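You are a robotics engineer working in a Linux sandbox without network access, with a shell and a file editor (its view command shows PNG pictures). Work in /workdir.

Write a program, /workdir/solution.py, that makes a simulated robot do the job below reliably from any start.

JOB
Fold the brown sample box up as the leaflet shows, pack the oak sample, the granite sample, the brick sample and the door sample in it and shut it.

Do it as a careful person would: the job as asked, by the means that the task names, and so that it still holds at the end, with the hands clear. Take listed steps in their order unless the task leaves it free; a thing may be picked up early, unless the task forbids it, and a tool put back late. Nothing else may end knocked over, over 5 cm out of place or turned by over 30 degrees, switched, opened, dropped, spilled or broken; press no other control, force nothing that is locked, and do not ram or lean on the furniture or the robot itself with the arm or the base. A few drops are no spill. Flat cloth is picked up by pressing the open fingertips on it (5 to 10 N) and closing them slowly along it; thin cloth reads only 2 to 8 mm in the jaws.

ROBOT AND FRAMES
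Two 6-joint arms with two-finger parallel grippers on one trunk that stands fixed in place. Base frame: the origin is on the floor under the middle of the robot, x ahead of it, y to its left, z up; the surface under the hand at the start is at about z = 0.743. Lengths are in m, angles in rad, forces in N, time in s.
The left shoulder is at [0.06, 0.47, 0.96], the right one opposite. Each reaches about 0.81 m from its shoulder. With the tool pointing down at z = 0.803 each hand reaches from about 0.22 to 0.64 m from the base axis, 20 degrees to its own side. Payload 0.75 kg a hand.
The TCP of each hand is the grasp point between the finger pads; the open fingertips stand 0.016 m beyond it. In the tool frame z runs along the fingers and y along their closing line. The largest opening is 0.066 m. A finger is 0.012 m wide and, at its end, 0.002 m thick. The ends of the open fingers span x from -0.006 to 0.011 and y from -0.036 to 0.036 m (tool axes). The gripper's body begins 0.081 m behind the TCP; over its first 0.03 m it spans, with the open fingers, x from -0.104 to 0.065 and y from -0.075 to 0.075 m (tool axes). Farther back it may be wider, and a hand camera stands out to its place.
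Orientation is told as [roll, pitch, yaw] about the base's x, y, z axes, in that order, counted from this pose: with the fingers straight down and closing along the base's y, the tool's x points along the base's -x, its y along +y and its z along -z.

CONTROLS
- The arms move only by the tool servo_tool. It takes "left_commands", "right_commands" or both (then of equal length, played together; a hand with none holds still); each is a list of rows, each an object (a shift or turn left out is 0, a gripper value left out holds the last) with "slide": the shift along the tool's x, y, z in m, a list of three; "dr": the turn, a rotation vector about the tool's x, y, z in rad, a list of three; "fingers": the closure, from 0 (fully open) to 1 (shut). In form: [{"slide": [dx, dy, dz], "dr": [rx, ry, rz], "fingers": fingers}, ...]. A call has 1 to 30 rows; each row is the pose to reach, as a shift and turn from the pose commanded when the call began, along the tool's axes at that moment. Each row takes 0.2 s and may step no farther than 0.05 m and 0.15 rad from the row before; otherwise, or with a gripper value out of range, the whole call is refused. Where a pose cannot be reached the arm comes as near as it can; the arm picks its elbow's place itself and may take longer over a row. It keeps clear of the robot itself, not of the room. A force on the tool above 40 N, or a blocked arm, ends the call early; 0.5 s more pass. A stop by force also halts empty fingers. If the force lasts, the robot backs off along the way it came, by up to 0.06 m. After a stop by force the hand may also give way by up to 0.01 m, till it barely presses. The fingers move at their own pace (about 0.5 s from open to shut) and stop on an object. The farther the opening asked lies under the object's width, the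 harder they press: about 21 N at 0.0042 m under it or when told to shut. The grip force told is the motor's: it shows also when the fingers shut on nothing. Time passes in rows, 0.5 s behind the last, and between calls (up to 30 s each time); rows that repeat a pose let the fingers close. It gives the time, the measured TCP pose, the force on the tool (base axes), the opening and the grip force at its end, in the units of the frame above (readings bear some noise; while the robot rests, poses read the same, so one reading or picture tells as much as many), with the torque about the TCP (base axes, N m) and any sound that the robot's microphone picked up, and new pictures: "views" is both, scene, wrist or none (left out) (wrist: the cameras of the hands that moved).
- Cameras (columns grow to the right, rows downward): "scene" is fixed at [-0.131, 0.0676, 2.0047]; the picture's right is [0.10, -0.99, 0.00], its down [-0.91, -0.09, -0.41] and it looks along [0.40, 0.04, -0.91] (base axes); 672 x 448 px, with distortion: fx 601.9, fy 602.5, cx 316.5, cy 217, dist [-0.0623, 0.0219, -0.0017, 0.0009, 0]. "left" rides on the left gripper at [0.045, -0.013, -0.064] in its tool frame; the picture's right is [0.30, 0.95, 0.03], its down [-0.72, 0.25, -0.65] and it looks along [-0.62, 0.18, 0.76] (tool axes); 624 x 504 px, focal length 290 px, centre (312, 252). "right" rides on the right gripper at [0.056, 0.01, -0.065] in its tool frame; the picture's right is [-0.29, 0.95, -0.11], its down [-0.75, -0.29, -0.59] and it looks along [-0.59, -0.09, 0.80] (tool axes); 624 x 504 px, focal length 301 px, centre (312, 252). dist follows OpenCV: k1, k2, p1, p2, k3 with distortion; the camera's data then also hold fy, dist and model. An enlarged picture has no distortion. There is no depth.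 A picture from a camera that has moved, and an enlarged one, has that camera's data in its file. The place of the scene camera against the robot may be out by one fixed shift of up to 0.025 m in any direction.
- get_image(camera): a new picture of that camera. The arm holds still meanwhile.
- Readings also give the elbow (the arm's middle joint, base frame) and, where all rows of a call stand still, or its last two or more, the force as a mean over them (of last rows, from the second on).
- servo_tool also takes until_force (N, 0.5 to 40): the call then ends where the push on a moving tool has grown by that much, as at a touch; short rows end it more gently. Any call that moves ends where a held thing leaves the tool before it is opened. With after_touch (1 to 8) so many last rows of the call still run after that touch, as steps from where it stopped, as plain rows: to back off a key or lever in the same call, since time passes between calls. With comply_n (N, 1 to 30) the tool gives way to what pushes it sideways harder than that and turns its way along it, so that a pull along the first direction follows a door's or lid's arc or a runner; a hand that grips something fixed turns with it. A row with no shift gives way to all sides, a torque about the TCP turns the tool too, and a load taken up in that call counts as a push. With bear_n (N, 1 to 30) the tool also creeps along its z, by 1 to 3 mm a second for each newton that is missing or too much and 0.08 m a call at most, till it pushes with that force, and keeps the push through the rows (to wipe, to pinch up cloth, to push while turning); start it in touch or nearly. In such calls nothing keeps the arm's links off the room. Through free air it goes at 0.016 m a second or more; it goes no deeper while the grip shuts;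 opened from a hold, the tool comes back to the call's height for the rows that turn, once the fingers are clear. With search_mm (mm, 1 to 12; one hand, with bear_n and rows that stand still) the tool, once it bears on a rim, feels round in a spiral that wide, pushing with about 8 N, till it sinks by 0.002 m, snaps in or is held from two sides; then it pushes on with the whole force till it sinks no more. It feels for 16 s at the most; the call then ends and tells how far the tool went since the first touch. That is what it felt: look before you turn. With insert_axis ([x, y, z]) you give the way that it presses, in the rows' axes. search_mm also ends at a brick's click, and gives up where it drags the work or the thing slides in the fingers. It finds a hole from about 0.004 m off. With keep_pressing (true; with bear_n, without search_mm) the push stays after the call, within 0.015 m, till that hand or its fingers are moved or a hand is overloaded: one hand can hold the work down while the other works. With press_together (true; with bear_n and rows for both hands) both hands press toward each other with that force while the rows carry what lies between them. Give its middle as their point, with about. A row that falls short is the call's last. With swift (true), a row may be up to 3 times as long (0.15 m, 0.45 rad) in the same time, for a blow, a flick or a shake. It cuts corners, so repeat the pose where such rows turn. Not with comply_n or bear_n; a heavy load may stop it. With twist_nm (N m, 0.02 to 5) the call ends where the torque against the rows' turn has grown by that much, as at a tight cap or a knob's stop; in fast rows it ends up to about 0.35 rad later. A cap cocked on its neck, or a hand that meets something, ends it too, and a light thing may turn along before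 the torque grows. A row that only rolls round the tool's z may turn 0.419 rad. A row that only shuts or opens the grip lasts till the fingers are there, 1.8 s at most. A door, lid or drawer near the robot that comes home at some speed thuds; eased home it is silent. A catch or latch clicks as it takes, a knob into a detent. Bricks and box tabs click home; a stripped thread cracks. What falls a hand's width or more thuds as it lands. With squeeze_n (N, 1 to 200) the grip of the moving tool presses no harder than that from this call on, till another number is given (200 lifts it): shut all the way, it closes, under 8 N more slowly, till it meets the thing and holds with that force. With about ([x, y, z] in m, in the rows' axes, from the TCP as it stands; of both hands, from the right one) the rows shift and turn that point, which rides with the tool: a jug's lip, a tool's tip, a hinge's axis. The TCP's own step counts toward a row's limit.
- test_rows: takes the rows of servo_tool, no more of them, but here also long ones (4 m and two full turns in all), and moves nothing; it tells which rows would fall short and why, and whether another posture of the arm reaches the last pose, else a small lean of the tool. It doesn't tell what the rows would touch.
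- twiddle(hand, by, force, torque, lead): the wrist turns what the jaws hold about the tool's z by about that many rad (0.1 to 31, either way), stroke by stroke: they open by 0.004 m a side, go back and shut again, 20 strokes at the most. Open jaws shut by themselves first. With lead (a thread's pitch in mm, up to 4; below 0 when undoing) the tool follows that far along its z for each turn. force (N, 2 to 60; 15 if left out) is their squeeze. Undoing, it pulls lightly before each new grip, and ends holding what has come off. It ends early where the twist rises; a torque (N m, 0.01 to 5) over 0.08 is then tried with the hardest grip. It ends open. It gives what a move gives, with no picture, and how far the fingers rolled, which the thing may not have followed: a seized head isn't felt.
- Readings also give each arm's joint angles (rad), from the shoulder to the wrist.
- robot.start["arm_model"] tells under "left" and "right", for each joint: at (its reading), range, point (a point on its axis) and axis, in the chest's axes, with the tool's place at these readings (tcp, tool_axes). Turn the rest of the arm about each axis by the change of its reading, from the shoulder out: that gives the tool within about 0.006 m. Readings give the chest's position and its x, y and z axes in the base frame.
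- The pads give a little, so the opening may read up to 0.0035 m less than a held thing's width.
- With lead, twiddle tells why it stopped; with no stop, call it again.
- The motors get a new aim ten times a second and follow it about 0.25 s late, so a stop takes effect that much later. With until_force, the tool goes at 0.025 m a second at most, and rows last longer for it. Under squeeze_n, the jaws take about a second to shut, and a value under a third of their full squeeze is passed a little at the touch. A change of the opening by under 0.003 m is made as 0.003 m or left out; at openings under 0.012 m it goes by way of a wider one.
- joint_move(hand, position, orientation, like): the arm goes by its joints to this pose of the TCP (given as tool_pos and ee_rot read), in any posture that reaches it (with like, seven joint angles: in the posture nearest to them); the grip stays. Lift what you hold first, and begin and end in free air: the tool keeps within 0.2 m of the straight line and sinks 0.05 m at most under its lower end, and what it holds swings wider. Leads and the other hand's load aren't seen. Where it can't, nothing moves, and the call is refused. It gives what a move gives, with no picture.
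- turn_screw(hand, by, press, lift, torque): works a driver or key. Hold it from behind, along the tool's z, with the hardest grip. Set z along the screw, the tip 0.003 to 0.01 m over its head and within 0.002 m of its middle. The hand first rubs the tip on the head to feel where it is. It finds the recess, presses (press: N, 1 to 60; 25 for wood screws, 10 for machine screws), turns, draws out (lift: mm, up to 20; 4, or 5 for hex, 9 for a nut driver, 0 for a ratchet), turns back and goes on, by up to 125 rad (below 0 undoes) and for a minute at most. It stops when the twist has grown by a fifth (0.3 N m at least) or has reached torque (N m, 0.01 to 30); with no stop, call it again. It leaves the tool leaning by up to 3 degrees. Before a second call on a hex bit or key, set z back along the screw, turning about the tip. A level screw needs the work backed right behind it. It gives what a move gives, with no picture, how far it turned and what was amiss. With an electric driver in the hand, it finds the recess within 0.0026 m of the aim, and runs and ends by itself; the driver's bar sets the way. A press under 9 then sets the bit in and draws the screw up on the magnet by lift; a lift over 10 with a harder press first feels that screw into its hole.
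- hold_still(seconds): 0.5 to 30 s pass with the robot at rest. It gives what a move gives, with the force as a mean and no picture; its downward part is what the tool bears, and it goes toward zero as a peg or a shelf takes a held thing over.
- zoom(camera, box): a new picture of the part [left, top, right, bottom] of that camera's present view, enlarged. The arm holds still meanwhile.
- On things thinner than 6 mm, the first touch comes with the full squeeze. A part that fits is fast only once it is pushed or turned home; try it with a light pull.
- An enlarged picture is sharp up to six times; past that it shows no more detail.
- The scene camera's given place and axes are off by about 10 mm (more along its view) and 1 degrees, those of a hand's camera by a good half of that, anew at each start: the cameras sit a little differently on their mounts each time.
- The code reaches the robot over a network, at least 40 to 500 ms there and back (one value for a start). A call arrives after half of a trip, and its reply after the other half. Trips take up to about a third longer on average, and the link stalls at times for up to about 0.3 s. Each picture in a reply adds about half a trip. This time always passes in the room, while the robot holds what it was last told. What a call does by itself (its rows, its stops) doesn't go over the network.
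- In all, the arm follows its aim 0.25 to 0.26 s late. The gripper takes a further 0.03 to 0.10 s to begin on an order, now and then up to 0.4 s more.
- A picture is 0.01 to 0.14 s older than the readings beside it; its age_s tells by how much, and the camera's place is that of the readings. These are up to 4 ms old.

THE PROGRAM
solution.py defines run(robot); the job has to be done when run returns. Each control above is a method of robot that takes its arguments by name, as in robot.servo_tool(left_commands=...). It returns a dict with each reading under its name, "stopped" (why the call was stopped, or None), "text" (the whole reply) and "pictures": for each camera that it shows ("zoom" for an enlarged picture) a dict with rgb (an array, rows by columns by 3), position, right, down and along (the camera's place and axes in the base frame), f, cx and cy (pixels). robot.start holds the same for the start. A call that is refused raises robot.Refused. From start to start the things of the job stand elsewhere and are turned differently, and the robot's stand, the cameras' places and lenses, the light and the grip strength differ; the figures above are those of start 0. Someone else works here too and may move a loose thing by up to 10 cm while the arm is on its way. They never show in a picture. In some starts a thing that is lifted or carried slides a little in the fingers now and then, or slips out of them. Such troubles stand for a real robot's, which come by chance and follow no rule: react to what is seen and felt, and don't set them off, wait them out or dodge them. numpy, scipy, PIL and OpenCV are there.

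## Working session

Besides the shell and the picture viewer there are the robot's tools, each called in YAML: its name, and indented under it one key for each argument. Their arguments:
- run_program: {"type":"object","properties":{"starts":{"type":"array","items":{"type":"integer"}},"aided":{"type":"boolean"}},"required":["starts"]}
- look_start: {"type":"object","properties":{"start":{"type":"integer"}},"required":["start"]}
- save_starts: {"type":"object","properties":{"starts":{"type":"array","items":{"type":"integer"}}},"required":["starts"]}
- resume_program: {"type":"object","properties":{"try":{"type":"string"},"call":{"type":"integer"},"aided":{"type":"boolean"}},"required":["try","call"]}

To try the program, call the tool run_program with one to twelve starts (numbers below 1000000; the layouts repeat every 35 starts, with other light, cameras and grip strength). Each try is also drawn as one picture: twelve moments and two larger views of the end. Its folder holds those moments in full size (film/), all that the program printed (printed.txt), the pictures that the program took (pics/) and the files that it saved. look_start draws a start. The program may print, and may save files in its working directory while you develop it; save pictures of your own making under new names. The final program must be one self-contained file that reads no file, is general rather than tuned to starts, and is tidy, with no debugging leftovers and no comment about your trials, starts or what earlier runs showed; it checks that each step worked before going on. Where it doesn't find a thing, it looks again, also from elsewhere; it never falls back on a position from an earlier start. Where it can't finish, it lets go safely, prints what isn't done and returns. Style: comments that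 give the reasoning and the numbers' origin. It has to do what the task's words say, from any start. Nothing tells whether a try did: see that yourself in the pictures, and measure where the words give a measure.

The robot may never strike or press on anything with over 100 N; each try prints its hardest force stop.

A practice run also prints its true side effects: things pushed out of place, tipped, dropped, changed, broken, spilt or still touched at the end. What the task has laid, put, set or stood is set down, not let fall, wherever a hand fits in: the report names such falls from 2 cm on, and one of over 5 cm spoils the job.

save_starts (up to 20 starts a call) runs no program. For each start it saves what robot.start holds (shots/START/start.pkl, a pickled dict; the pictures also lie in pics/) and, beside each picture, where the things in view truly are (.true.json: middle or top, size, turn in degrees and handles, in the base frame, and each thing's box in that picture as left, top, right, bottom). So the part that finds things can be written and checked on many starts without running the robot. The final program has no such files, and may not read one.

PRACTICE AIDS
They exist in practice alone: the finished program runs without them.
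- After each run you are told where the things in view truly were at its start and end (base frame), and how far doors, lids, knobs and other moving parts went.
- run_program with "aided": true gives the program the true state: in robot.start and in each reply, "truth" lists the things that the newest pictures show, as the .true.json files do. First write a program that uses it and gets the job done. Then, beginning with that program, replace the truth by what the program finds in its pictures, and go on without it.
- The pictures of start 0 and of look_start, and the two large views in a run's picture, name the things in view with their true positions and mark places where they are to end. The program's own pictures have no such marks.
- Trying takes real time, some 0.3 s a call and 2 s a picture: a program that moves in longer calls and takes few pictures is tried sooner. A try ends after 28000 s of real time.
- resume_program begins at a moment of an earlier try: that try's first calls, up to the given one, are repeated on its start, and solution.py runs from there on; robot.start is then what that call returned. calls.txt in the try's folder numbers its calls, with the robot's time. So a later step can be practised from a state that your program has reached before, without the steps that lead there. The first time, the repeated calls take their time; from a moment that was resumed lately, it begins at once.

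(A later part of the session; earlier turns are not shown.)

```bash
cd /workdir && cat dev/prim.py
```

```text
from bot1 import *
from box import *
d2r=np.radians
def pol(r,a,off=0): a=d2r(a); return np.array([r*np.cos(a)+off*np.sin(a),r*np.sin(a)-off*np.cos(a)])
def ht(H,p,a,w=0,s=0,lean=0,flip=1):
    """tool in hinge frame H: point p (u,n mm) is w mm outward of the tool's middle; the hand lies in direction a (deg; 90 upright)"""
    back=np.array([np.cos(d2r(a)),0,np.sin(d2r(a))]); out=np.array([back[2],0,-back[0]])
    return H@tool(np.array([p[0],s,p[1]])-w*out,-(back*np.cos(d2r(lean))+Y*np.sin(d2r(lean))),flip*out)
BODY=np.array([(x,y,z) for x in (-22,22) for y in (-75,75) for z in (-88,-115)]+[(65,y,-80) for y in (-25,25)]+[(-104,y,z) for y in (-22,22) for z in (-125,-150)])/1e3
def solve(b,h,Ts):
    Q=[ik(h,inv(b.cal[h][1])@T@pose(p=-TIP)) for T in Ts]
    return None if any(q is None for q in Q) else np.array(Q)
def cost(b,h,Ts,z0):
    Q=solve(b,h,Ts)
    if Q is None or (Q<LO+.1).any() or (Q>HI-.1).any() or np.abs(np.diff(Q,axis=0)).max(initial=0)>2: return 1e9
    P=np.concatenate([app(T,BODY) for T in Ts])
    if P[:,2].min()<z0+.008 or ((P[:,0]<.175)&(P[:,2]<.84)).any(): return 1e9
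    return max(0,.25-Q[:,4].min())*20+.1*abs(Q[0,5])
def choose(b,h,gen,z0):
    o=sorted((cost(b,h,gen(dict(lean=l,flip=f)),z0)+abs(l)/10,l,f) for l in range(-24,25,3) for f in (1,-1))
    if o[0][1]: print('choose',np.round(o[0],2))
    assert o[0][0]<1e8
    return dict(lean=o[0][1],flip=o[0][2])
def up(T,d): return pose(p=[0,0,d/1e3])@T
def transit(b,h,T,z):
    A=b.aim(h)
    if A[2,3]<z: b.move(h,up(A,1e3*(z-A[2,3])))
    if b.lost: b.hop(h,b.aim(h)); b.lost=False
    G=up(T,max(0,1e3*(z-T[2,3]))); q1=ik(h,inv(b.cal[h][1])@G@pose(p=-TIP))-b.cal[h][0]; q0=b.q[h]; A=b.aim(h)
    n=int(max(np.abs(q1-q0)[[0,1,2,3,4,5]].sum()/0.13,np.linalg.norm(A[:3,3]-G[:3,3])/0.025))+1
    b.follow(h,[pose(b.true(h,q0+(q1-q0)*k/n)[:3,:3],A[:3,3]+(G[:3,3]-A[:3,3])*k/n) for k in range(1,n+1)])
    b.move(h,T)
class Job:
    def __init__(s,robot):
        s.b,s.B=start11(robot); s.z=s.B[2,3]; s.ang={}; s.h='left'
        if s.b.r['t']<.5: s.b.hop('right',tool([330,-300,950])); s.b.hop('left',tool([380,200,900]))
        elif s.b.at('left')[2,3]>s.z+.07: s.b.hop('left',up(s.b.at('left'),15))
        s.see([0,0,0],'start',130)
    def see(s,p,tag='',w=70,wrist=True):
        if wrist: s.ang.update(angles(s.b.pic(s.h)))
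        r=s.b.peek(app(s.B,p),w,tag); s.ang.update(angles(r))
        T={''.join(w[0] for w in o['name'].split()[3:]):o for o in r['truth'] if 'now' in o}; B=tbox(r,s.z); num=den=0
        for n,o in T.items():
            if n in ('rs','ls','fw','bw','l','wt','iw'):
                a=-B[:3,:3]@crease(n)[:3,1]; num+=np.cross(a,o['axis'])[2]; den+=1
        s.B=B@pose(rot(Z,num/max(den,1)))
    def st(s,H,k):
        b=s.b; T=inv(H)@b.at(s.h); o=b.r['left_opening']/2*k['flip']; i_,o_=app(T,[0,-o,0])*1e3,app(T,[0,o,0])*1e3
        return 'in %.1f,%.1f out %.1f,%.1f op %.1f'%(i_[0],i_[2]-1.5,o_[0],o_[2]+1.5,abs(o)*2e3)
    def lift(s,n,top=28,sq=11,fz=18,sv=0,gap=4,a1=140,pull=True):
        b,h=s.b,s.h; H=hinge(s.B,s.ang,n); W=WIDTH[n]; P=(inv(s.B)@H)[:3,3]; op=min(66,W+12); tilt=np.degrees(3.4/W)
        g=lambda k:[ht(H,(W+gap,-1.5),90-tilt,op/2,sv,0,k['flip'])]+[ht(H,pol(W-10,a),a,0,sv,**k) for a in np.linspace(90,a1,12)]
        k=choose(b,h,g,s.z); T0=g(k)[0]; f=k['flip']; ax=-H[:3,1]; b.follow(h,[b.aim(h)],grip=1-op/66,squeeze_n=sq)
        tip=lambda side,T=None:app(b.at(h) if T is None else T,[0,side*f*b.r['left_opening']/2,0])
        transit(b,h,up(T0,20),s.z+.09); b.move(h,up(T0,6),step=.005); b.settle(h,.0015)
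        b.push(h,[0,0,-fz]); b.follow(h,[T0],ff=0,vmax=.007); log=[s.st(H,k)]; zt=tip(1)[2]
        b.follow(h,[T0@pose(p=[0,f*d/1e3,0]) for d in (1,3,4,4,4)],grip=1,ff=0); o=b.r['left_opening']; log.append(s.st(H,k))
        p=tip(1); T=pose(p=p-tip(1,T0))@T0; p*=1e3
        if o*1e3<W-2:
            o2=W+6; T1=about(p,ax,-2)@T; sh=pose(p=[0,-f*(o2/1e3-o)/2,0]); d=tilt-np.degrees(3/o2-(.003-(tip(-1)[2]-zt))/o); T=about(p,ax,d)@T@sh
            b.push(h,[0,0,-fz],[0,f*o/2,0]); b.follow(h,[T1,T1,T1@sh,T1@sh,T1@sh,T],grip=[1,1-o2/66],ff=0)
            b.push(h,[0,0,-fz]); b.follow(h,[T]*6,grip=[1-o2/66]*2+[1],ff=0); o=b.r['left_opening']; log.append(s.st(H,k))
        b.push(h,[0,0,-fz],[0,-f*o/2,0]); p=tip(-1,T)*1e3; R=lambda a:about(p,ax,a)@T
        while ik(h,inv(b.cal[h][1])@R(top)@pose(p=-TIP))[4]<.2 or abs(ik(h,inv(b.cal[h][1])@R(top)@pose(p=-TIP))[3])>1.2: top-=1
        def free(T):
            b.push(h,[0,0,-6],[0,-f*o/2,0]); b.follow(h,[T],ff=0,vmax=.015); o1=b.r['left_opening']; o3=min(.066,o1+.007)
            b.follow(h,[T,T]+[T@pose(p=[0,f*(o3-o)/2*x,0]) for x in (.5,1,1)],grip=[1-x/.066 for x in (o1,o1,(o1+o3)/2,o3)],ff=0); return pose(p=[0,f*(o3-o)/2,0])
        b.follow(h,[R(a) for a in np.linspace(2,top,12)]+[R(top)]*8+[R(a) for a in np.linspace(top,8,5)],ff=0); log.append(s.st(H,k)); assert b.r['left_opening']>.035,log
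        sh=free(R(8)); T=about(p,H[:3,0],-k['lean'])@R(1)
        b.move(h,T@sh,turn=.04,ff=0); b.push(h,[0,0,-fz],[0,-f*o/2,0]); b.follow(h,[T@sh]*2+[T]*4,grip=1,ff=0,vmax=.01); log.append(s.st(H,k))
        b.follow(h,[R(a) for a in np.linspace(2,45,16)]+[R(45)]*10+[R(a) for a in np.linspace(45,18,6)],ff=0); log.append(s.st(H,k))
        free(R(18)); b.push(h,[0,0,0]); b.follow(h,[b.aim(h),up(b.aim(h),10)],vmax=.015); print(top,*log,sep=' | '); s.see(P,'rest',wrist=False)
        if not pull: return
        H=pose(p=Z*(zt-s.z))@hinge(s.B,s.ang,n)
        th=s.ang[n]+(s.ang.get('iw',0)*.88 if n=='wt' else 0); depth=14; aa=np.linspace(th,90,20); ws=3+depth/np.tan(d2r(aa))
        Ts=[ht(H,pol(W,a,1.5)-[0,depth],90,w/2,sv,**k) for a,w in zip(aa,ws)]
        b.move(h,Ts[0],step=.005); b.follow(h,Ts[:1]*3+Ts+Ts[-1:]*2,grip=list(1-np.r_[ws[0]+8,ws[0]+2,ws[0],ws-3]/66),squeeze_n=200); print(s.st(H,k)); s.see(P,'pulled',wrist=False)
        s.held=H,k,W-depth,P,sv
    def over(s,a1=140,top=140,fz=4,hold=20):
        b,h=s.b,s.h; H,k,r,P,sv=s.held; Ts=[ht(H,pol(r,a),a,0,sv,**k) for a in np.linspace(90,a1,18)]
        b.push(h,[0,0,-fz],lock=False); b.follow(h,Ts); s.see(P,'turned',wrist=False)
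        if top>a1:
            w=13; T=lambda a:ht(H,pol(r,a,1.5),min(a1,max(a,90)),w/2,sv,**k)
            b.follow(h,[ht(H,pol(r,a),a1,0,sv,**k) for a in (a1+4,a1+8)])
            b.follow(h,[T(a1+8)]*3+[T(a) for a in np.linspace(a1+10,top,6)]+[T(top)]*hold,grip=1-w/66); s.see(P,'pressed',wrist=False)
            b.push(h,[0,0,0],lock=False); b.follow(h,[T(a) for a in np.linspace(top,100,16)])
        else: b.follow(h,Ts[-1:]*hold+Ts[::-1]+[ht(H,pol(r,80),85,0,sv,**k)]); b.push(h,[0,0,0],lock=False)
        b.follow(h,[b.aim(h)]*2,grip=.4); b.move(h,up(b.aim(h),40)); s.see(P,'rest')
    def drag(s,p,yaw,at=(0,0),fz=4):
        b,h=s.b,s.h; G=pose(rot(Z,d2r(yaw)),[*p,s.z]); L=tool([*at,3]); b.follow(h,[b.aim(h)],grip=0,squeeze_n=11)
        transit(b,h,up(s.B@L,8),s.z+.09); b.push(h,[0,0,-fz]); b.follow(h,[s.B@L],ff=0,vmax=.007); b.move(h,G@L,step=.012,turn=.06)
        b.push(h,[0,0,0]); b.follow(h,[G@L,up(G@L,10),up(G@L,40)],vmax=.015); s.see([0,0,0],'dragged',130)
    def ear(s,n,top=155,r=33,depth=14,fz=2,hold=15):
        b,h=s.b,s.h; H=hinge(s.B,s.ang,n); th=s.ang.get(n,0); sg=np.sign(H[2,1]); P=(inv(s.B)@H)[:3,3]
        T=lambda a,f:H@pose(rot(Y,-d2r(a)))@tool([r,sg*(25-depth),0],-sg*Y,f*Z)
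        f=min((1,-1),key=lambda f:cost(b,h,[T(a,f) for a in np.linspace(th,top,12)],s.z)); b.follow(h,[b.aim(h)],grip=.6)
        transit(b,h,up(T(th,f),30),s.z+.09); b.move(h,T(th,f),step=.008); b.settle(h,.002); b.follow(h,[b.aim(h)]*3,grip=1); b.push(h,[0,0,-fz],lock=False)
        b.follow(h,[T(a,f) for a in np.linspace(th,90,16)]); s.see(P,'half '+n,wrist=False)
        b.follow(h,[T(a,f) for a in np.linspace(95,top,12)]+[T(top,f)]*hold); s.see(P,'turned',wrist=False)
        b.follow(h,[T(a,f) for a in np.linspace(top,92,9)]); b.push(h,[0,0,0],lock=False); b.follow(h,[b.aim(h)]*2); b.follow(h,[b.aim(h)]*2,grip=.5); b.move(h,up(b.aim(h),40)); s.see(P,'rest')
    def carry(s,n,p,yaw,sv=0,depth=20):
        b,h=s.b,s.h; H=hinge(s.B,s.ang,n); th=s.ang[n]; G=pose(rot(Z,d2r(yaw)),[*p,s.z])@inv(s.B)
        g=lambda k:[M@ht(H,pol(WIDTH[n]-depth,th),th+5,0,sv,**k) for M in (np.eye(4),G)]
        A,B=g(choose(b,h,g,s.z)); b.follow(h,[b.aim(h)],grip=.5); transit(b,h,up(A,35),s.z+.09); b.move(h,A,step=.008); b.follow(h,[A]*3,grip=1)
        b.move(h,B,step=.012,turn=.06); b.follow(h,[B]*2,grip=.5); b.move(h,up(B,45)); s.see([0,0,0],'carried',130)
    def wall(s,a1=142,a2=160):
        b,h=s.b,s.h; H,k,r,P,sv=s.held; B=s.B.copy(); P=[0,-.09,.03]
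        T=lambda fw,ab:ht(hinge(B,dict(fw=fw,wt=(ab-fw)/2),'iw'),pol(r,(ab-fw)/2),(ab-fw)/2,0,sv,**k)
        T=lambda fw,ab:ht(hinge(B,dict(fw=fw,wt=ab-fw-10),'iw'),pol(r,10),10,0,sv,**k); f0=s.ang['fw']; a0=f0+s.ang['wt']+s.ang['iw']
        b.push(h,[0,0,-2],lock=False); b.follow(h,[T(f0,a) for a in np.linspace(a0,a1,8)]); s.see(P,'curled',wrist=False)
        for j in range(3): b.follow(h,[T(f0+(92-f0)*x,a1+(a2-a1)*x) for x in np.linspace(j/3,(j+1)/3,8)]); s.see(P,'raised',wrist=False)
        b.follow(h,[T(92,a2)]*20); s.see(P,'raised',wrist=False)
        b.push(h,[0,0,0],lock=False); b.follow(h,[T(92-37*x,a2-25*x) for x in np.linspace(0,1,10)]); b.follow(h,[b.aim(h)]*2,grip=.4); b.move(h,b.aim(h)@pose(p=[0,0,-.03])); s.see(P,'rest')
    def roll(s,rho=40):
        b,h=s.b,s.h; B=s.B.copy(); P=[0,-.09,.03]; f0=s.ang['fw']; a0=f0+s.ang['wt']+s.ang['iw']
        def T(fw,ab,t,slack,k):
            wt=np.interp(ab-fw,[0,150,180],[0,10,70]); F=frames(dict(fw=fw,wt=wt,iw=ab-fw-wt)); p=app(F['iw'],[0,-.1435-rho/1e3,0])*1e3; c=app(F['wt'],[0,-.1435,0] if wt<15 else [0,-.1365,0])*1e3
            z=np.array([0,np.sin(d2r(t)),-np.cos(d2r(t))]); out=np.array([0,z[2],-z[1]]); w=min(66,(c-p)@out+slack)
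            return B@tool(p+out*w/2,z,k['flip']*out),1-w/66
        K=[(f0,a0-10,15,25),(f0+10,172,15,10),(75,200,8,4),(88,230,0,1),(90,268,0,0)]
        S=[[a+(np.array(c)-a)*x for x in np.linspace(0,1,13)[1:]] for a,c in zip(np.array(K),K[1:])]
        k=choose(b,h,lambda k:[T(*x,k)[0] for x in K],s.z); T0,g=T(*K[0],k); b.follow(h,[b.aim(h)],grip=g); transit(b,h,T0,s.z+.12); b.settle(h,.002)
        for seg in S:
            Ts,gs=zip(*[T(*x,k) for x in seg]); r=b.follow(h,list(Ts),grip=list(gs)); print([l for l in r['text'].split('\n') if 'sound' in l or 'click' in l]); s.see(P,'roll')
        r=b.follow(h,[b.aim(h)]*4,grip=1,squeeze_n=8); print([l for l in r['text'].split('\n') if 'sound' in l or 'click' in l]); s.see(P,'pinched')
        b.push(h,[0,0,-20],lock=False); r=b.follow(h,[up(b.aim(h),-4)]*3,vmax=.007); print([l for l in r['text'].split('\n') if 'sound' in l or 'click' in l]); s.see(P,'pressed'); b.push(h,[0,0,0],lock=False); b.follow(h,[up(b.aim(h),4)],vmax=.01)
        b.follow(h,[b.aim(h)]*3,grip=.6); s.see(P,'open'); b.move(h,up(b.aim(h),70)); s.see(P,'rest')
    def grab(s,n,depth=14,sv=0):
        b,h=s.b,s.h; H=hinge(s.B,s.ang,n); th=s.ang[n]; r=WIDTH[n]-depth
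        g=lambda k:[ht(H,pol(r+30,th),th,0,sv,**k),ht(H,pol(r,th),th,0,sv,**k)]
        k=choose(b,h,g,s.z); A,B=g(k); b.follow(h,[b.aim(h)],grip=.5); transit(b,h,A,s.z+.11); b.move(h,B,step=.008); b.follow(h,[B]*3,grip=1,squeeze_n=200)
        s.held=H,k,r,(inv(s.B)@H)[:3,3],sv
    def rear(s,t0,t1,fz=18,sq=14):
        b,h=s.b,s.h; H=hinge(s.B,s.ang,'fw'); th=s.ang['fw']; P=[0,-.09,.02]
        a=(66+4-1.5-62*np.cos(d2r(th-t0)))/np.cos(d2r(t0)); a_true=a-4
        T=lambda t,w,k,z=0:ht(H,(-a,1.5+z),90+t,-w/2,0,**k)
        k=choose(b,h,lambda k:[T(t,60,k) for t in np.linspace(t0,t1,8)],s.z); f=k['flip']
        b.follow(h,[b.aim(h)],grip=0,squeeze_n=sq); out=pose(p=H[:3,0]*.018)
        transit(b,h,out@T(t0,66,k,30),s.z+.11); b.move(h,out@T(t0,66,k,4),step=.008); b.settle(h,.0015); b.move(h,T(t0,66,k,4),step=.004)
        b.push(h,[0,0,-fz],[0,-f*.033,0]); b.follow(h,[T(t0,66,k)],ff=0,vmax=.007); log=[s.st(H,k)]
        ts=np.linspace(t0,t1,20); ths=np.minimum(91,ts+np.degrees(np.arcsin(np.clip(np.sin(d2r(th-t0))+a_true/62*(np.sin(d2r(ts))-np.sin(d2r(t0))),0,1))))
        ws=a_true*np.cos(d2r(ts))+62*np.cos(d2r(ths-ts))+1.5; n=min(20,(ths<91).sum()+1); ts,ws=ts[:n],ws[:n]; print(np.round(ths[n-1]),ts[-1],ws[-1])
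        Ts=[T(t,w-2,k) for t,w in zip(ts,ws)]; g=list(1-(ws-7)/66)
        b.follow(h,Ts[:1]*4,grip=g[0],ff=0); log.append(s.st(H,k))
        b.follow(h,Ts+Ts[-1:]*20,grip=g,ff=0); log.append(s.st(H,k)); s.see(P,'held',wrist=False)
        b.push(h,[0,0,-6],[0,-f*.033,0]); b.follow(h,Ts[:n//2:-1],ff=0,vmax=.015); t=ts[n//2]; b.follow(h,[T(t,66,k)]*2,grip=0,ff=0)
        b.push(h,[0,0,0]); b.follow(h,[T(t,66,k),T(t,66,k,5)],vmax=.015); b.move(h,pose(p=H[:3,0]*.005)@T(t,66,k,5)@pose(p=[0,0,-.09])); print(*log,sep=' | '); s.see(P,'rest')
    def roll2(s,sq=6):
        b,h=s.b,s.h; B=s.B.copy(); P=[0,-.09,.03]; f0=s.ang['fw']; wt=s.ang['wt']; a0=f0+wt+s.ang['iw']
        def T(fw,ab,k,d=10,t=None):
            F=frames(dict(fw=fw,wt=wt,iw=ab-fw-wt)); p=app(F['iw'],[0,-.169,.0015])*1e3; t=ab-180 if t is None else t
            z=np.array([0,-np.sin(d2r(t)),-np.cos(d2r(t))]); out=np.array([0,z[2],-z[1]])
            return B@tool(p+z*d,z,k['flip']*out)
        K=[(f0,a0),(f0+5,f0+5+112),(70,182),(92,200),(92,230)]
        k=choose(b,h,lambda k:[T(*x,k) for x in K],s.z); b.follow(h,[b.aim(h)],grip=0,squeeze_n=sq); transit(b,h,T(*K[0],k,-15),s.z+.13); b.settle(h,.0015); b.move(h,T(*K[0],k),step=.005); b.follow(h,[b.aim(h)]*6,grip=1); s.see(P,'gripped')
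        for a,c in zip(np.array(K),K[1:]):
            b.follow(h,[T(*(a+(c-a)*x),k) for x in np.linspace(0,1,10)[1:]]); s.see(P,'roll',wrist=False)
    def sample(s,n):
        return next(o for o in s.b.pic('scene')['truth'] if o['name']==n+' sample')
    def shift(s,h,n,p,yaw,dz=0):
        b=s.b; o=s.sample(n); c=np.array([*o['centre'][:2],s.z+.005]); ya=o['yaw']
        def T(c,ya):
            az=np.degrees(np.arctan2(c[1]-SH[h][1],c[0]-SH[h][0])); ya=(ya-az+90)%180-90+az
            return tool(np.array(c)*1e3,-Z,rot(Z,d2r(ya))@Y)
        A,B=T(c,ya),T([*p,s.z+.005+dz],yaw); b.follow(h,[b.aim(h)],grip=0); transit(b,h,up(A,40),s.z+.12); b.move(h,A,step=.008); b.settle(h,.002); b.follow(h,[A]*4,grip=1,squeeze_n=200); print(b.r[h+'_opening'])
        transit(b,h,up(B,20),s.z+.12); b.move(h,B,step=.005); b.follow(h,[B]*3,grip=0); b.move(h,up(B,100))
    def wall2(s,rel=70):
        b,h=s.b,s.h; H,k,r,P,sv=s.held; B=s.B.copy(); P=[0,-.09,.03]
        T=lambda fw,rel:ht(hinge(B,dict(fw=fw,wt=4),'iw'),pol(r,rel),rel,0,sv,**k); a0=s.ang['iw']
        for j in range(3): b.follow(h,[T(94*x,a0+(rel-a0)*x) for x in np.linspace(j/3,(j+1)/3,8)]); s.see(P,'raised',wrist=False)
        b.follow(h,[T(94,rel)]*20); s.see(P,'raised',wrist=False)
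        b.follow(h,[T(94-40*x,rel) for x in np.linspace(0,1,10)]); b.follow(h,[b.aim(h)]*2,grip=.4); b.move(h,b.aim(h)@pose(p=[0,0,-.03])); s.see(P,'rest')
    def noise(s,r):
        l=[l for l in r['text'].split('\n') if 'sound' in l or 'click' in l or 'heard' in l]
        if l: print(l)
        assert not s.b.lost
    def roll3(s,rho=39):
        b,h=s.b,s.h; B=s.B.copy(); P=[0,-.09,.03]; f0=s.ang['fw']; a0=f0+s.ang['wt']+s.ang['iw']
        def T(fw,ab,t,w,F,k):
            wt=np.interp(ab-fw,[0,150,180],[4,8,70]); p=app(frames(dict(fw=fw,wt=wt,iw=ab-fw-wt))['iw'],[0,-.1435-rho/1e3,0])*1e3
            z=np.array([0,np.sin(d2r(t)),-np.cos(d2r(t))]); out=np.array([0,z[2],-z[1]])
            return B@tool(p+out*w/2,z,k['flip']*out)
        K=np.array([(f0,a0-6,186-a0,30,0),(f0+3,158,22,30,6),(75,178,2,30,12),(95,196,-16,30,12),(93,218,-38,30,10),(92,224,-46,56,4),(91,230,0,36,5),(90,255,0,18,5),(90,268,0,9,5)])
        k=choose(b,h,lambda k:[T(*x,k) for x in K],s.z); T0=T(*K[0],k); b.follow(h,[b.aim(h)],grip=1-30/66,squeeze_n=20); transit(b,h,T0,s.z+.12); b.settle(h,.0015)
        for a,c in zip(K,K[1:]):
            Ts=[];g=[]
            for x in np.linspace(0,1,11)[1:]:
                v=a+(c-a)*x; b.push(h,[0,0,-v[4]],lock=False); Ts+=b.path(h,[T(*v,k)]); g.append(1-v[3]/66)
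            r=b.play({h:Ts},{h:g}); s.see(P,'roll',wrist=False); s.noise(r)
        r=b.follow(h,[b.aim(h)]*4,grip=1); s.see(P,'pinched'); s.noise(r)
        b.push(h,[0,0,-22],lock=False); r=b.follow(h,[up(b.aim(h),-4)]*6,vmax=.007); s.see(P,'pressed'); s.noise(r); b.push(h,[0,0,0],lock=False); b.follow(h,[up(b.aim(h),4)],vmax=.01)
        b.follow(h,[b.aim(h)]*3,grip=.6); s.see(P,'open'); b.move(h,up(b.aim(h),70)); s.see(P,'rest')
    def keys(s,T,K,P,n=10,grip=None,**kw):
        b,h=s.b,s.h
        for a,c in zip(K,K[1:]):
            Ts=[]
            for x in np.linspace(0,1,n+1)[1:]:
                v=np.array(a)+np.subtract(c,a)*x; b.push(h,[0,0,-v[-1]],lock=False); Ts+=b.path(h,[T(*v[:-1])])
            r=b.play({h:Ts},{} if grip is None else {h:grip},**kw); s.see(P,'key',wrist=False); s.noise(r)
    def roll4(s,sq=26):
        b,h=s.b,s.h; H=hinge(s.B,s.ang,'fw'); P=[0,-.09,.03]; f0=s.ang['fw']; a0=f0+s.ang['wt']+s.ang['iw']
        T=lambda fw,a,w,d,k:ht(H,pol(62,min(fw,90))-[max(0,fw-90),0]+pol(-d,a,1.5),a,w/2,0,**k)
        K=[(f0,a0-90,54,12,0),(f0+5,78,54,12,6),(88,98,54,12,18),(100,80,54,12,20),(108,88,54,12,20),(108,120,54,12,14),(108,100,45,34,10),(108,90,25,56,12),(108,90,9,57,12)]
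        k=choose(b,h,lambda k:[T(*x[:4],k) for x in K],s.z); b.follow(h,[b.aim(h)],grip=0,squeeze_n=sq)
        transit(b,h,T(*K[0][:3],-12,k),s.z+.12); b.settle(h,.0015); b.move(h,T(*K[0][:4],k),step=.005); b.follow(h,[b.aim(h)]*4,grip=1); s.see(P,'gripped',wrist=False)
        s.keys(lambda *v:T(*v,k),K[:6],P,grip=1); s.keys(lambda *v:T(*v,k),K[5:],P,grip=1,squeeze_n=14)
        s.keys(lambda *v:T(*v,k),[K[-1],(108,90,9,60,25),(108,90,9,57,0)],P,n=5)
        b.follow(h,[b.aim(h)]*3,grip=.7); s.see(P,'open'); b.move(h,up(b.aim(h),90)); s.see(P,'rest')
    def tip(s,side,n,top,sv,lean,depth=24,hold=15,back=None):
        b,h=s.b,s.h; H=hinge(s.B,s.ang,side); C=hinge(s.B,s.ang,n); th=s.ang[side]; P=(inv(s.B)@C)[:3,3]
        T=lambda a,f,th=90:about(C[:3,3]*1e3,C[:3,1],a)@ht(H,pol(55.5-depth,th),th,0,sv,lean,f)
        c={f:cost(b,h,[T(a,f) for a in np.linspace(0,top,10)],s.z) for f in (1,-1)}; f=min(c,key=lambda f:c[f]+100*(T(0,f)[2,0]>0)); print(c,f)
        b.follow(h,[b.aim(h)],grip=.6); transit(b,h,up(T(0,f,th),35),s.z+.09); b.move(h,T(0,f,th),step=.008); b.follow(h,[T(0,f,th)]*3,grip=1,squeeze_n=200); b.move(h,T(0,f))
        b.follow(h,[T(a,f) for a in np.linspace(0,top,15)]+[T(top,f)]*hold); s.see(P,'tipped',130,wrist=False)
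        b.follow(h,[T(a,f) for a in np.linspace(top,0,15)]); b.follow(h,[b.aim(h)]*2,grip=.6); b.move(h,up(b.aim(h),60)); s.see(P,'rest',130)
    def front(s):
        b,h=s.b,s.h; H=hinge(s.B,s.ang,'fw'); P=[0,-.09,.03]; f0=s.ang['fw']; r=42; L=114.5-r
        w=lambda fw,a:L*np.sin(d2r(a-fw))+3
        T=lambda fw,a,slack,k:ht(H,pol(r,fw,-1.5)+[0,2],a,-w(fw,a)/2,0,**k)
        K=[(f0,f0+32,18),(f0,f0+32,0),(70,85,0),(94,96,-3)]
        k=choose(b,h,lambda k:[T(*x,k) for x in K],s.z); G=lambda fw,a,slack:min(1,1-(w(fw,a)+slack)/66)
        T0=T(*K[0],k); b.follow(h,[b.aim(h)],grip=G(*K[0]),squeeze_n=14); transit(b,h,pose(p=H[:3,:3]@rot(Y,-d2r(f0))@[.0,0,0])@T0@pose(p=[0,0,-.07]),s.z+.13); b.move(h,T0,step=.008)
        for a,c in zip(np.array(K),K[1:]):
            V=[a+(c-a)*x for x in np.linspace(0,1,11)[1:]]; b.follow(h,[T(*v,k) for v in V],grip=[G(*v) for v in V]); s.see(P,'wrench',wrist=False)
        b.follow(h,[b.aim(h)]*15); b.follow(h,[T(a,a,0,k) for a in np.linspace(94,56,10)]); b.follow(h,[b.aim(h)]*2,grip=.7)
        O=lambda fw,ab,rho,a,w,side:ht(H,pol(62,fw)+pol(rho,ab,1.5),a,side*w/2,0,**k)
        b.move(h,O(56,56,34,56,3,1),step=.01); s.see(P,'regrip',wrist=False); b.follow(h,[b.aim(h)]*3,grip=1,squeeze_n=200)
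        def go(K,side,shut=False):
            for a,c in zip(np.array(K),K[1:]):
                Ts=[];g=[]
                for x in np.linspace(0,1,11)[1:]:
                    v=a+(c-a)*x; b.push(h,[0,0,-v[5]],lock=False); Ts+=b.path(h,[O(*v[:5],side)]); g.append(1 if shut else 1-v[4]/66)
                r=b.play({h:Ts},{h:g}); s.see(P,'roll %s'%(c,),wrist=False); s.noise(r)
        go([(56,56,34,56,3,0),(92,100,34,100,3,1),(92,152,34,152,3,2)],1,True)
        go([(92,152,34,152,3,2),(92,165,34,145,28,4),(92,180,34,80,34,4),(92,185,34,80,0,4)],1)
        go([(92,185,34,80,0,4),(92,185,34,100,0,4),(92,190,34,100,48,4),(92,225,34,92,38,5),(90,255,36,90,20,5),(90,268,40,90,9,5)],-1)
        r=b.follow(h,[b.aim(h)]*4,grip=1); s.see(P,'pinched'); s.noise(r)
        b.push(h,[0,0,-22],lock=False); r=b.follow(h,[up(b.aim(h),-4)]*6,vmax=.007); s.see(P,'pressed'); s.noise(r); b.push(h,[0,0,0],lock=False); b.follow(h,[up(b.aim(h),4)],vmax=.01)
        b.follow(h,[b.aim(h)]*3,grip=.6); s.see(P,'open'); b.move(h,up(b.aim(h),70)); s.see(P,'rest')
    def tip2(s,side='ls',a0=108,a1=46,fz=16):
        b,h=s.b,s.h; H=hinge(s.B,s.ang,side); C=hinge(s.B,s.ang,'fw'); th=s.ang[side]; P=(inv(s.B)@C)[:3,3]+[0,0,.04]
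        sv=(inv(C)@H)[1,3]*1e3
        def T(t,a,d,f):
            c,sn=np.cos(d2r(t)),np.sin(d2r(t)); pin=np.array([-16*c+41*sn+d,16*sn+41*c]); back=np.array([np.cos(d2r(a)),0,np.sin(d2r(a))])
            return C@tool(np.array([pin[0],sv,pin[1]])-13*back,-back,f*Y)
        K=[(0,a0,0,0),(20,a0-35,15,3),(45,a0-55,30,fz),(70,a1,35,fz),(92,a1,35,8),(92,a1,35,8),(92,a1,35,8),(50,a1+42,35,0),(0,a1+92,35,0)]
        c={f:cost(b,h,[T(*k[:3],f) for k in K],s.z) for f in (1,-1)}; f=min(c,key=c.get); print(c)
        A=about(H[:3,3]*1e3,H[:3,1],90-th)@T(0,a0,0,f)
        b.follow(h,[b.aim(h)],grip=.6); transit(b,h,up(A,40),s.z+.09); b.move(h,A,step=.008); b.settle(h,.0015); b.follow(h,[A]*3,grip=1,squeeze_n=200); b.move(h,T(0,a0,0,f))
        s.keys(lambda *v:T(*v,f),K,P,n=8); b.follow(h,[b.aim(h)]*2,grip=.6); b.move(h,up(b.aim(h),60)); s.see(P,'rest',130)
    def front2(s):
        b,h=s.b,s.h; H=hinge(s.B,s.ang,'fw'); P=[0,-.09,.03]; f0=s.ang['fw']+s.ang.get('wt',0)/2
        O=lambda fw,ab,rho,a,w,d,side,k:ht(H,pol(55,fw)+pol(7,min(ab,170))+pol(rho,ab,1.5)-[d,0],a,side*w/2,0,**k)
        k=choose(b,h,lambda k:[O(*v,1,k) for v in [(f0,f0,64,f0,3,0),(f0,f0,34,f0,3,0),(70,70,34,70,3,0),(92,100,34,100,3,0),(92,130,34,130,3,0),(92,152,34,152,3,0)]],s.z)
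        b.follow(h,[b.aim(h)],grip=.6); transit(b,h,O(f0,f0,66,f0,3,0,1,k),s.z+.13); b.move(h,O(f0,f0,14,f0,3,0,1,k),step=.008); b.settle(h,.0015); b.follow(h,[b.aim(h)]*3,grip=1,squeeze_n=200)
        def go(K,side,shut=False):
            for a,c in zip(np.array(K),K[1:]):
                Ts=[];g=[]
                for x in np.linspace(0,1,11)[1:]:
                    v=a+(c-a)*x; b.push(h,[0,0,-v[6]],lock=False); Ts+=b.path(h,[O(*v[:6],side,k)]); g.append(1 if shut else 1-v[4]/66)
                r=b.play({h:Ts},{h:g}); s.see(P,'%s'%(c,),wrist=False); s.noise(r)
        go([(f0,f0,14,f0,3,0,0),(92,100,14,100,3,-20,1),(92,148,14,148,3,-10,6)],1,True)
        go([(92,148,14,148,3,-10,6),(92,168,14,140,32,0,12),(92,185,14,110,54,5,18),(92,198,14,78,54,5,22),(92,198,14,78,20,6,22)],1)
        go([(92,180,34,78,20,6,22),(92,193,34,115,20,6,5),(92,193,34,110,66,8,5),(92,210,34,90,66,8,6),(92,215,34,90,40,8,6),(92,228,35,90,32,8,5),(90,255,38,90,19,8,5),(90,268,42,90,10,8,5)],-1)
        r=b.follow(h,[b.aim(h)]*4,grip=1); s.see(P,'pinched'); s.noise(r)
        b.push(h,[0,0,-22],lock=False); r=b.follow(h,[up(b.aim(h),-4)]*6,vmax=.007); s.see(P,'pressed'); s.noise(r); b.push(h,[0,0,0],lock=False); b.follow(h,[up(b.aim(h),4)],vmax=.01)
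        b.follow(h,[b.aim(h)]*3,grip=0); s.see(P,'open'); b.move(h,up(b.aim(h),70)); s.see(P,'rest')
    def cop(s,f):
        b,h=s.b,s.h; T=b.at(h); F=np.array(b.r[h+'_ft_force']); M=np.array(b.r[h+'_torque'])-np.cross(T[:3,2]*.016,F); y=T[:3,1]*f
        return M@np.cross(y,Z)/max(F[2],12)/(b.r[h+'_opening']/2)
    def lift2(s,n,top=45,sq=15,fz=24,sv=0,gap=4.5,a1=140):
        b,h=s.b,s.h; H=hinge(s.B,s.ang,n); W=WIDTH[n]; P=(inv(s.B)@H)[:3,3]; op=min(66,W+14); t=np.degrees(-3/op)-1; ax=-H[:3,1]
        def T(t,k,w=op,a=op-W-gap):
            p=app(H,[-a/1e3,sv/1e3,.0015])*1e3; return about(p,ax,t)@ht(H,(-a,1.5),90,-w/2,sv,**k)
        g=lambda k:[T(x,k) for x in np.linspace(t,top,8)]
        k=choose(b,h,g,s.z); f=k['flip']; b.follow(h,[b.aim(h)],grip=1-op/66,squeeze_n=sq)
        transit(b,h,up(T(t,k),20),s.z+.09); b.move(h,up(T(t,k),7),step=.005); b.settle(h,.0015)
        b.push(h,[0,0,-fz]); b.follow(h,[T(t,k)],ff=0,vmax=.007); log=[]
        for i in range(8):
            c=s.cop(f); log.append('t%.1f c%.2f'%(t,c))
            if c<-.35: break
            t+=.6+.6*(c+.35); b.follow(h,[T(t,k)],ff=0)
        log.append(s.st(H,k)); b.push(h,-fz*Z-4*H[:3,0]); w=op-gap; G=1-(W-3)/66
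        b.follow(h,[T(t,k,x) for x in (op-1,op-3,w,w,w)],grip=G,ff=0); log.append(s.st(H,k)); w=b.r[h+'_opening']*1e3
        b.follow(h,[T(x,k,w,op-W-gap+x/15) for x in np.linspace(t,top,12)]+[T(top,k,w,op-W-gap+3)]*8,ff=0); log.append(s.st(H,k)); print(*log,sep=' | '); s.see(P,'top',wrist=False)
        b.follow(h,[b.aim(h)]*2,grip=max(0,1-(b.r[h+'_opening']*1e3+6)/66)); b.push(h,[0,0,0]); b.follow(h,[b.aim(h),up(b.aim(h),10),up(b.aim(h),30)],vmax=.015); s.see(P,'rest',wrist=False)
    def pull(s,n,sv=0,a1=140):
        b,h=s.b,s.h; H=hinge(s.B,s.ang,n); W=WIDTH[n]; P=(inv(s.B)@H)[:3,3]; th=s.ang[n]; assert th>12
        depth=min(14,W*np.sin(d2r(th))); aa=np.linspace(th,90,20); ws=3+depth/np.tan(d2r(aa))
        g=lambda k:[ht(H,pol(W,a,1.5)-[0,depth],90,w/2,sv,**k) for a,w in zip(aa,ws)]
        k=choose(b,h,lambda k:g(k)[::6]+[ht(H,pol(W-10,a),a,0,sv,**k) for a in np.linspace(90,a1,12)],s.z); Ts=g(k)
        b.follow(h,[b.aim(h)],grip=max(0,1-(ws[0]+12)/66),squeeze_n=200); transit(b,h,up(Ts[0],22),s.z+.04); b.settle(h,.0015)
        b.move(h,Ts[0],step=.005); b.follow(h,Ts[:1]*3+Ts+Ts[-1:]*2,grip=list(1-np.r_[ws[0]+8,ws[0]+2,ws[0],ws-3]/66)); print(s.st(H,k)); s.see(P,'pulled',wrist=False)
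        s.held=H,k,W-depth,P,sv
    def back(s,top=94):
        b,h=s.b,s.h; H=hinge(s.B,s.ang,'fw'); C=hinge(s.B,s.ang,'bw'); P=[0,.08,.06]
        T=lambda t,k:about(C[:3,3]*1e3,C[:3,1],t)@ht(H,(-3.5,25),90,0,0,**k)
        k=choose(b,h,lambda k:[T(t,k) for t in np.linspace(0,top,10)],s.z); A=T(0,k); print(solve(b,h,[T(top,k)]))
        b.follow(h,[b.aim(h)],grip=.5,squeeze_n=200); transit(b,h,up(A,45),s.z+.09); b.move(h,A,step=.008); b.follow(h,[A]*3,grip=1)
        s.keys(lambda t:T(t,k),[(0,2),(45,3),(top,3),(top,3),(45,1),(0,0)],P,n=12); b.follow(h,[b.aim(h)]*2,grip=.5); b.move(h,up(b.aim(h),70)); s.see(P,'rest',130)
```

```bash
cd /workdir && cat dev/vis0.py tmp/cal.py tmp/err.py tmp/l.py tmp/top.py last.sh mont.py; ls runs | tail -5; ls runs/* | tail -20
```

```text
from kin import *
from scipy import ndimage as ndi
HALF=[(0,-196),(36,-196),(38,-199),(69,-199),(71,-196),(91,-196),(94,-143.5),(94,-136.5),(98.3,-136.5),(98.3,-87),(96.5,-81.5),(96.5,-78.3),(100,-78.3),(100,-138.2),(140,-138.2),(150,-118.2),(150,-78.3),(152,-78.3),(152,78.3),(150,78.3),(150,116.8),(140,136.8),(100,136.8),(100,78.3),(96.5,78.3),(97,136.6),(93,136.6),(93,142),(102,143.6),(111.4,149.9),(120.4,160),(130.1,174.5),(139.4,192.8),(139.4,262.8),(93,281.2),(93,288.2),(87.5,288.6),(76,334.4),(0,334.4)]
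OUT=np.array(HALF[1:-1]+[(-x,y) for x,y in HALF[-2:0:-1]])/1000
SLOT=[np.array([(a,-77.7),(a,-73.2),(b,-73.2),(b,-77.7)])/1000 for a,b in ((35,71.5),(-71.5,-35))]
def samples(step=0.004):
    P=[];N=[]
    for poly in [OUT]+SLOT:
        for a,b in zip(poly,np.roll(poly,-1,0)):
            L=np.linalg.norm(b-a); n=max(1,int(L/step)); d=(b-a)/L
            if L<0.003: continue
            for k in range(n): P.append([*(a+(b-a)*(k+.5)/n),0.003]); N.append([d[1],-d[0],0])
    return np.array(P),np.array(N)
SP,SN=samples()
def cam_pose(c):
    R=np.stack([c['right'],c['down'],c['along']],1); U,_,V=np.linalg.svd(R); return pose(U@V,c['position'])
def pix(c,Pc):
    z=np.maximum(Pc[...,2],1e-4); x=Pc[...,0]/z; y=Pc[...,1]/z
    if c.get('dist') is not None:
        k1,k2,p1,p2,k3=c['dist']; r2=np.minimum(x*x+y*y,2); g=1+k1*r2+k2*r2**2+k3*r2**3
        x,y=x*g+2*p1*x*y+p2*(r2+2*x*x),y*g+p1*(r2+2*y*y)+2*p2*x*y
    return np.stack([c['cx']+c['f']*x-.5,c['cy']+c.get('fy',c['f'])*y-.5],-1)
def decode(c):
    c=dict(c); c['rgb']=cv2.imdecode(c['rgb'],1); return c
def chroma(rgb):
    f=cv2.GaussianBlur(rgb.astype(np.float32),(0,0),0.8)+6; return (f[...,0]-f[...,2])/f.sum(-1), f
def fit_flat(c,CB,iters=(40,30,20,12,8,5,4,3)):
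    """CB: box->camera"""
    ch,f=chroma(c['rgb']); H,W=ch.shape
    g=f[...,0]-f[...,2]
    m=np.zeros((H,W),np.uint8)
    G=np.stack(np.meshgrid(np.arange(-.09,.09,.005),np.arange(-.18,.3,.005),[.003]),-1).reshape(-1,3)
    u=pix(c,app(CB,G)).astype(int); u=u[(u[:,0]>=0)&(u[:,0]<W)&(u[:,1]>=0)&(u[:,1]<H)]
    card=np.percentile(ch[u[:,1],u[:,0]],70); lum=np.percentile(f.sum(-1)[u[:,1],u[:,0]],70)
    CB0=CB.copy()
    for R in iters:
        Pc=app(CB,SP); uv=pix(c,Pc); t=pix(c,app(CB,SP+1e-4*np.cross(Z,SN)))-uv; n=pix(c,app(CB,SP+1e-4*SN))-uv
        t/=np.linalg.norm(t,axis=1)[:,None]+1e-12; n-=t*(n*t).sum(1)[:,None]; n/=np.linalg.norm(n,axis=1)[:,None]+1e-12
        ok=(Pc[:,2]>0.03)&(uv[:,0]>3)&(uv[:,0]<W-4)&(uv[:,1]>3)&(uv[:,1]<H-4)
        s=np.arange(-R-2,R+2.01,0.5); q=uv[:,None]+s[None,:,None]*n[:,None]
        pr=ndi.map_coordinates(g,[q[...,1],q[...,0]],order=1,mode='nearest'); pc=ndi.map_coordinates(ch,[q[...,1],q[...,0]],order=1,mode='nearest')
        d=(pr[:,2:-6]-pr[:,6:-2])*(pc[:,:-8]>0.6*card)*(1-0.5*(s[4:-4]/R)**2)
        k=d.argmax(1); i=np.arange(len(k)); ok&=d[i,k]>0.2*card*lum; kk=np.clip(k,1,d.shape[1]-2)
        a,b_,c_=d[i,kk-1],d[i,kk],d[i,kk+1]; off=s[4:-4][kk]+0.5*np.clip(0.5*(a-c_)/(a-2*b_+c_-1e-9),-1,1)
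        tgt=(uv+off[:,None]*n)[ok]; nn=n[ok]; P=SP[ok]
        for it in range(6):
            Pc=app(CB,P); u0=pix(c,Pc); r=((tgt-u0)*nn).sum(1)
            D=np.stack([((pix(c,Pc+1e-5*e)-u0)*nn).sum(1)/1e-5 for e in np.eye(3)],1)
            J=np.hstack([D,np.cross(Pc,D)]); w=1/(1+(r/max(0.6,R/6))**2)**2
            A=J.T@(J*w[:,None])+np.diag([1e4]*3+[1e2]*3); x=np.linalg.solve(A,J.T@(w*r)); CB=pose(rotv(x[3:]),x[:3])@CB
    return CB,dict(n=int((np.abs(r)<1).sum()),m=len(r),sd=np.sqrt(np.diag(np.linalg.inv(A))),tgt=tgt,r=r,A=A)
def draw(c,CB,col=(0,255,0),im=None):
    im=c['rgb'][...,::-1].copy() if im is None else im
    Pc=app(CB,SP)
    for u in pix(c,Pc[Pc[:,2]>0.02]):
        if np.abs(u).max()<5000: cv2.circle(im,(int(round(u[0])),int(round(u[1]))),1,col,-1)
    return im
import sys; sys.path[:0]=['dev','.']
from vis0 import *
from scipy.optimize import least_squares
np.set_printoptions(precision=1,suppress=True,linewidth=200)
F=pickle.load(open(sys.argv[1]+'/fits.pkl','rb'))
def grav(h,q):
    T,P,A=chain(h,q)
    ms=[(0.79,P[1]+(P[2]-P[1])*0.7,1),(0.73,P[2]+(P[3]-P[2])*0.62,2),(0.115,P[3]+0.047*T[:3,2],4),(0.85,P[3]+0.11*T[:3,2]-0.012*T[:3,0],5)]
    return np.array([sum(np.cross(c-P[j],[0,0,-9.81*m])@A[j] for m,c,l in ms if l>=j) for j in range(6)])
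for h in SH:
    D=[f for f in F if f[0]==h and f[4]['n']>100 and f[4]['n']>0.85*f[4]['m']]
    Q=[ik(h,d[1]) for d in D]; G=[grav(h,q) for q in Q]
    def res(x,raw=False):
        o=[]
        for (h_,T,C,Ct,info,cmd),q,g in zip(D,Q,G):
            M=inv(T)@C; P=pose(rotv(x[21:24]),x[18:21])@fk(h,q+x[:6]+x[12:18]*g)@M@pose(rotv(x[9:12]),x[6:9]); E=inv(P)@Ct
            e=np.r_[E[:3,3],logv(E[:3,:3])]
            if raw:
                E2=Ct@inv(M); P2=P@inv(M); o.append(np.r_[(E2[:3,3]-P2[:3,3])*1e3,np.degrees(logv(E2[:3,:3]@P2[:3,:3].T))])
            else: o.append(np.linalg.cholesky(np.linalg.inv(np.linalg.inv(info['A'])+np.diag([0.0005]*3+[0.002]*3)**2)).T@e)
        return np.array(o) if raw else np.r_[np.ravel(o),x/sig]
    for name,sig in (('off+cam',np.r_[[.05]*6,[.005]*3,[.01]*3,[1e-6]*6,[.0005]*3,1e-6,1e-6,.005]),('+sag',np.r_[[.05]*6,[.005]*3,[.01]*3,[.02]*6,[.0005]*3,1e-6,1e-6,.005]),('+base',np.r_[[.05]*6,[.005]*3,[.01]*3,[.02]*6,[.05]*3,[.05]*3])):
        s=least_squares(res,np.zeros(24),x_scale=sig); r=res(s.x,True); print(h,name,round(s.cost),s.x*1e3,'\n  rms',np.sqrt((r**2).mean(0)))
        if name=='+sag': print(r.T)
import sys; sys.path[:0]=['dev','.']
from vis0 import *; from bot0 import truth_box; from mont import mont
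L=pickle.load(open(sys.argv[1]+'/log.pkl','rb')); B=truth_box(L[0]); ims=[]; out=[]
for k,e in enumerate(L):
    for h in ('left','right'):
        if h in e['pictures']:
            c=decode(e['pictures'][h]); C=cam_pose(c); CB,info=fit_flat(c,inv(C)@B)
            Ct=B@inv(CB); T=e['read'][h]; Tt=Ct@inv(C)@T; q=ik(h,T)
            print(k,h[0],info['n'],info['m'],np.round(q,2),'dp',np.round((Tt[:3,3]-T[:3,3])*1e3,1),'dr',np.round(np.degrees(logv(Tt[:3,:3]@T[:3,:3].T)),1),'sd',np.round(info['sd'][:3].max()*1e3,1),'dq',np.round(1e3*(q-ik(h,e['cmd'][h]))))
            ims.append(draw(c,CB,im=draw(c,inv(C)@B,(0,0,255)))); out.append((h,T,C,Ct,info,e['cmd'][h]))
mont(ims[::3],'tmp/a.png',4,450); pickle.dump(out,open(sys.argv[1]+'/fits.pkl','wb'))
import sys,pickle,glob; import numpy as np
L=pickle.load(open(sorted(glob.glob('runs/%s*/log.pkl'%sys.argv[1]))[-1],'rb'))
for k in range(int(sys.argv[2]),min(len(L),int(sys.argv[3]))):
    e=L[k]
    if e['call']=='servo': print(k,e['t'],np.round(np.array(e['left_tool_pos'])*1e3,1),np.round((e['cmd']['left'][:3,3]-e['left_tool_pos'])*1e3),e['left_ft_force'],e['left_torque'],e['left_opening'],e['left_grasp_force'])
import sys; sys.path[:0]=['dev','.']
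from vis0 import *; from mont import mont
ims=[]
for i in range(20):
    s=pickle.load(open(f'shots/{i}/start.pkl','rb')); c=s['pictures']['scene']; T=json.load(open(f'shots/{i}/pics/000_scene.true.json'))['things']; z=T[0]['foot_top_z'][0]
    k=300; xs=1.0-np.arange(k)/k; ys=1.0-np.arange(int(1.5*k))/k
    Yg,Xg=np.meshgrid(ys,xs); uv=pix(c,app(inv(cam_pose(c)),np.stack([Xg,Yg,Xg*0+z],-1))).astype(np.float32)
    im=cv2.remap(c['rgb'][...,::-1].copy(),uv[...,0],uv[...,1],cv2.INTER_LINEAR); im=(255*(im/255)**0.7).astype(np.uint8)
    f=lambda p:np.int32(np.stack([(1-p[...,1])*k,(1-p[...,0])*k],-1))
    B=pose(rot(Z,np.radians(T[0]['yaw'])),T[0]['centre']); cv2.polylines(im,[f(app(B,np.c_[OUT,OUT[:,0]*0]))],True,(0,255,0))
    for o in T:
        if o['name'].endswith('sample'): cv2.circle(im,f(np.array(o['centre'])),3,(255,0,255),-1)
    for h,col in (('left',(255,255,0)),('right',(0,0,255))):
        for r in (0.6,0.75): cv2.circle(im,f(SH[h]),int(r*k),col,1)
    cv2.putText(im,str(i),(5,25),0,0.8,(0,255,255),2); ims.append(im)
mont(ims,'tmp/a.png',4,450)
R=$(ls -d runs/* | tail -1); python3 mont.py tmp/a.png ${1:-4} ${2:-400} $(ls $R/pics/*${3}.png | grep -v /000_)
import sys, cv2, numpy as np
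def mont(files,out,cols=2,w=None):
    ims=[cv2.imread(f) if isinstance(f,str) else f for f in files]
    W=w or max(i.shape[1] for i in ims)
    ims=[cv2.resize(i,(W,int(i.shape[0]*W/i.shape[1])),interpolation=cv2.INTER_AREA) for i in ims]
    H=max(i.shape[0] for i in ims)
    o=[]
    for i,f in zip(ims,files):
        c=np.zeros((H,W,3),np.uint8); c[:i.shape[0]]=i
        if isinstance(f,str): cv2.putText(c,f.split('/')[-1][:-4],(3,14),0,0.5,(0,255,255),1)
        o.append(c)
    while len(o)%cols: o.append(np.zeros((H,W,3),np.uint8))
    cv2.imwrite(out,np.vstack([np.hstack(o[k:k+cols]) for k in range(0,len(o),cols)]))
if __name__=='__main__':
    mont(sys.argv[4:],sys.argv[1],int(sys.argv[2]),int(sys.argv[3]))
046_start11
047_start11
048_start11
049_start11
050_start11
printed.txt
solution.py

runs/049_start11:
calls.txt
film
film.png
log.pkl
pics
printed.txt
solution.py

runs/050_start11:
calls.txt
film
film.png
log.pkl
pics
printed.txt
solution.py
```

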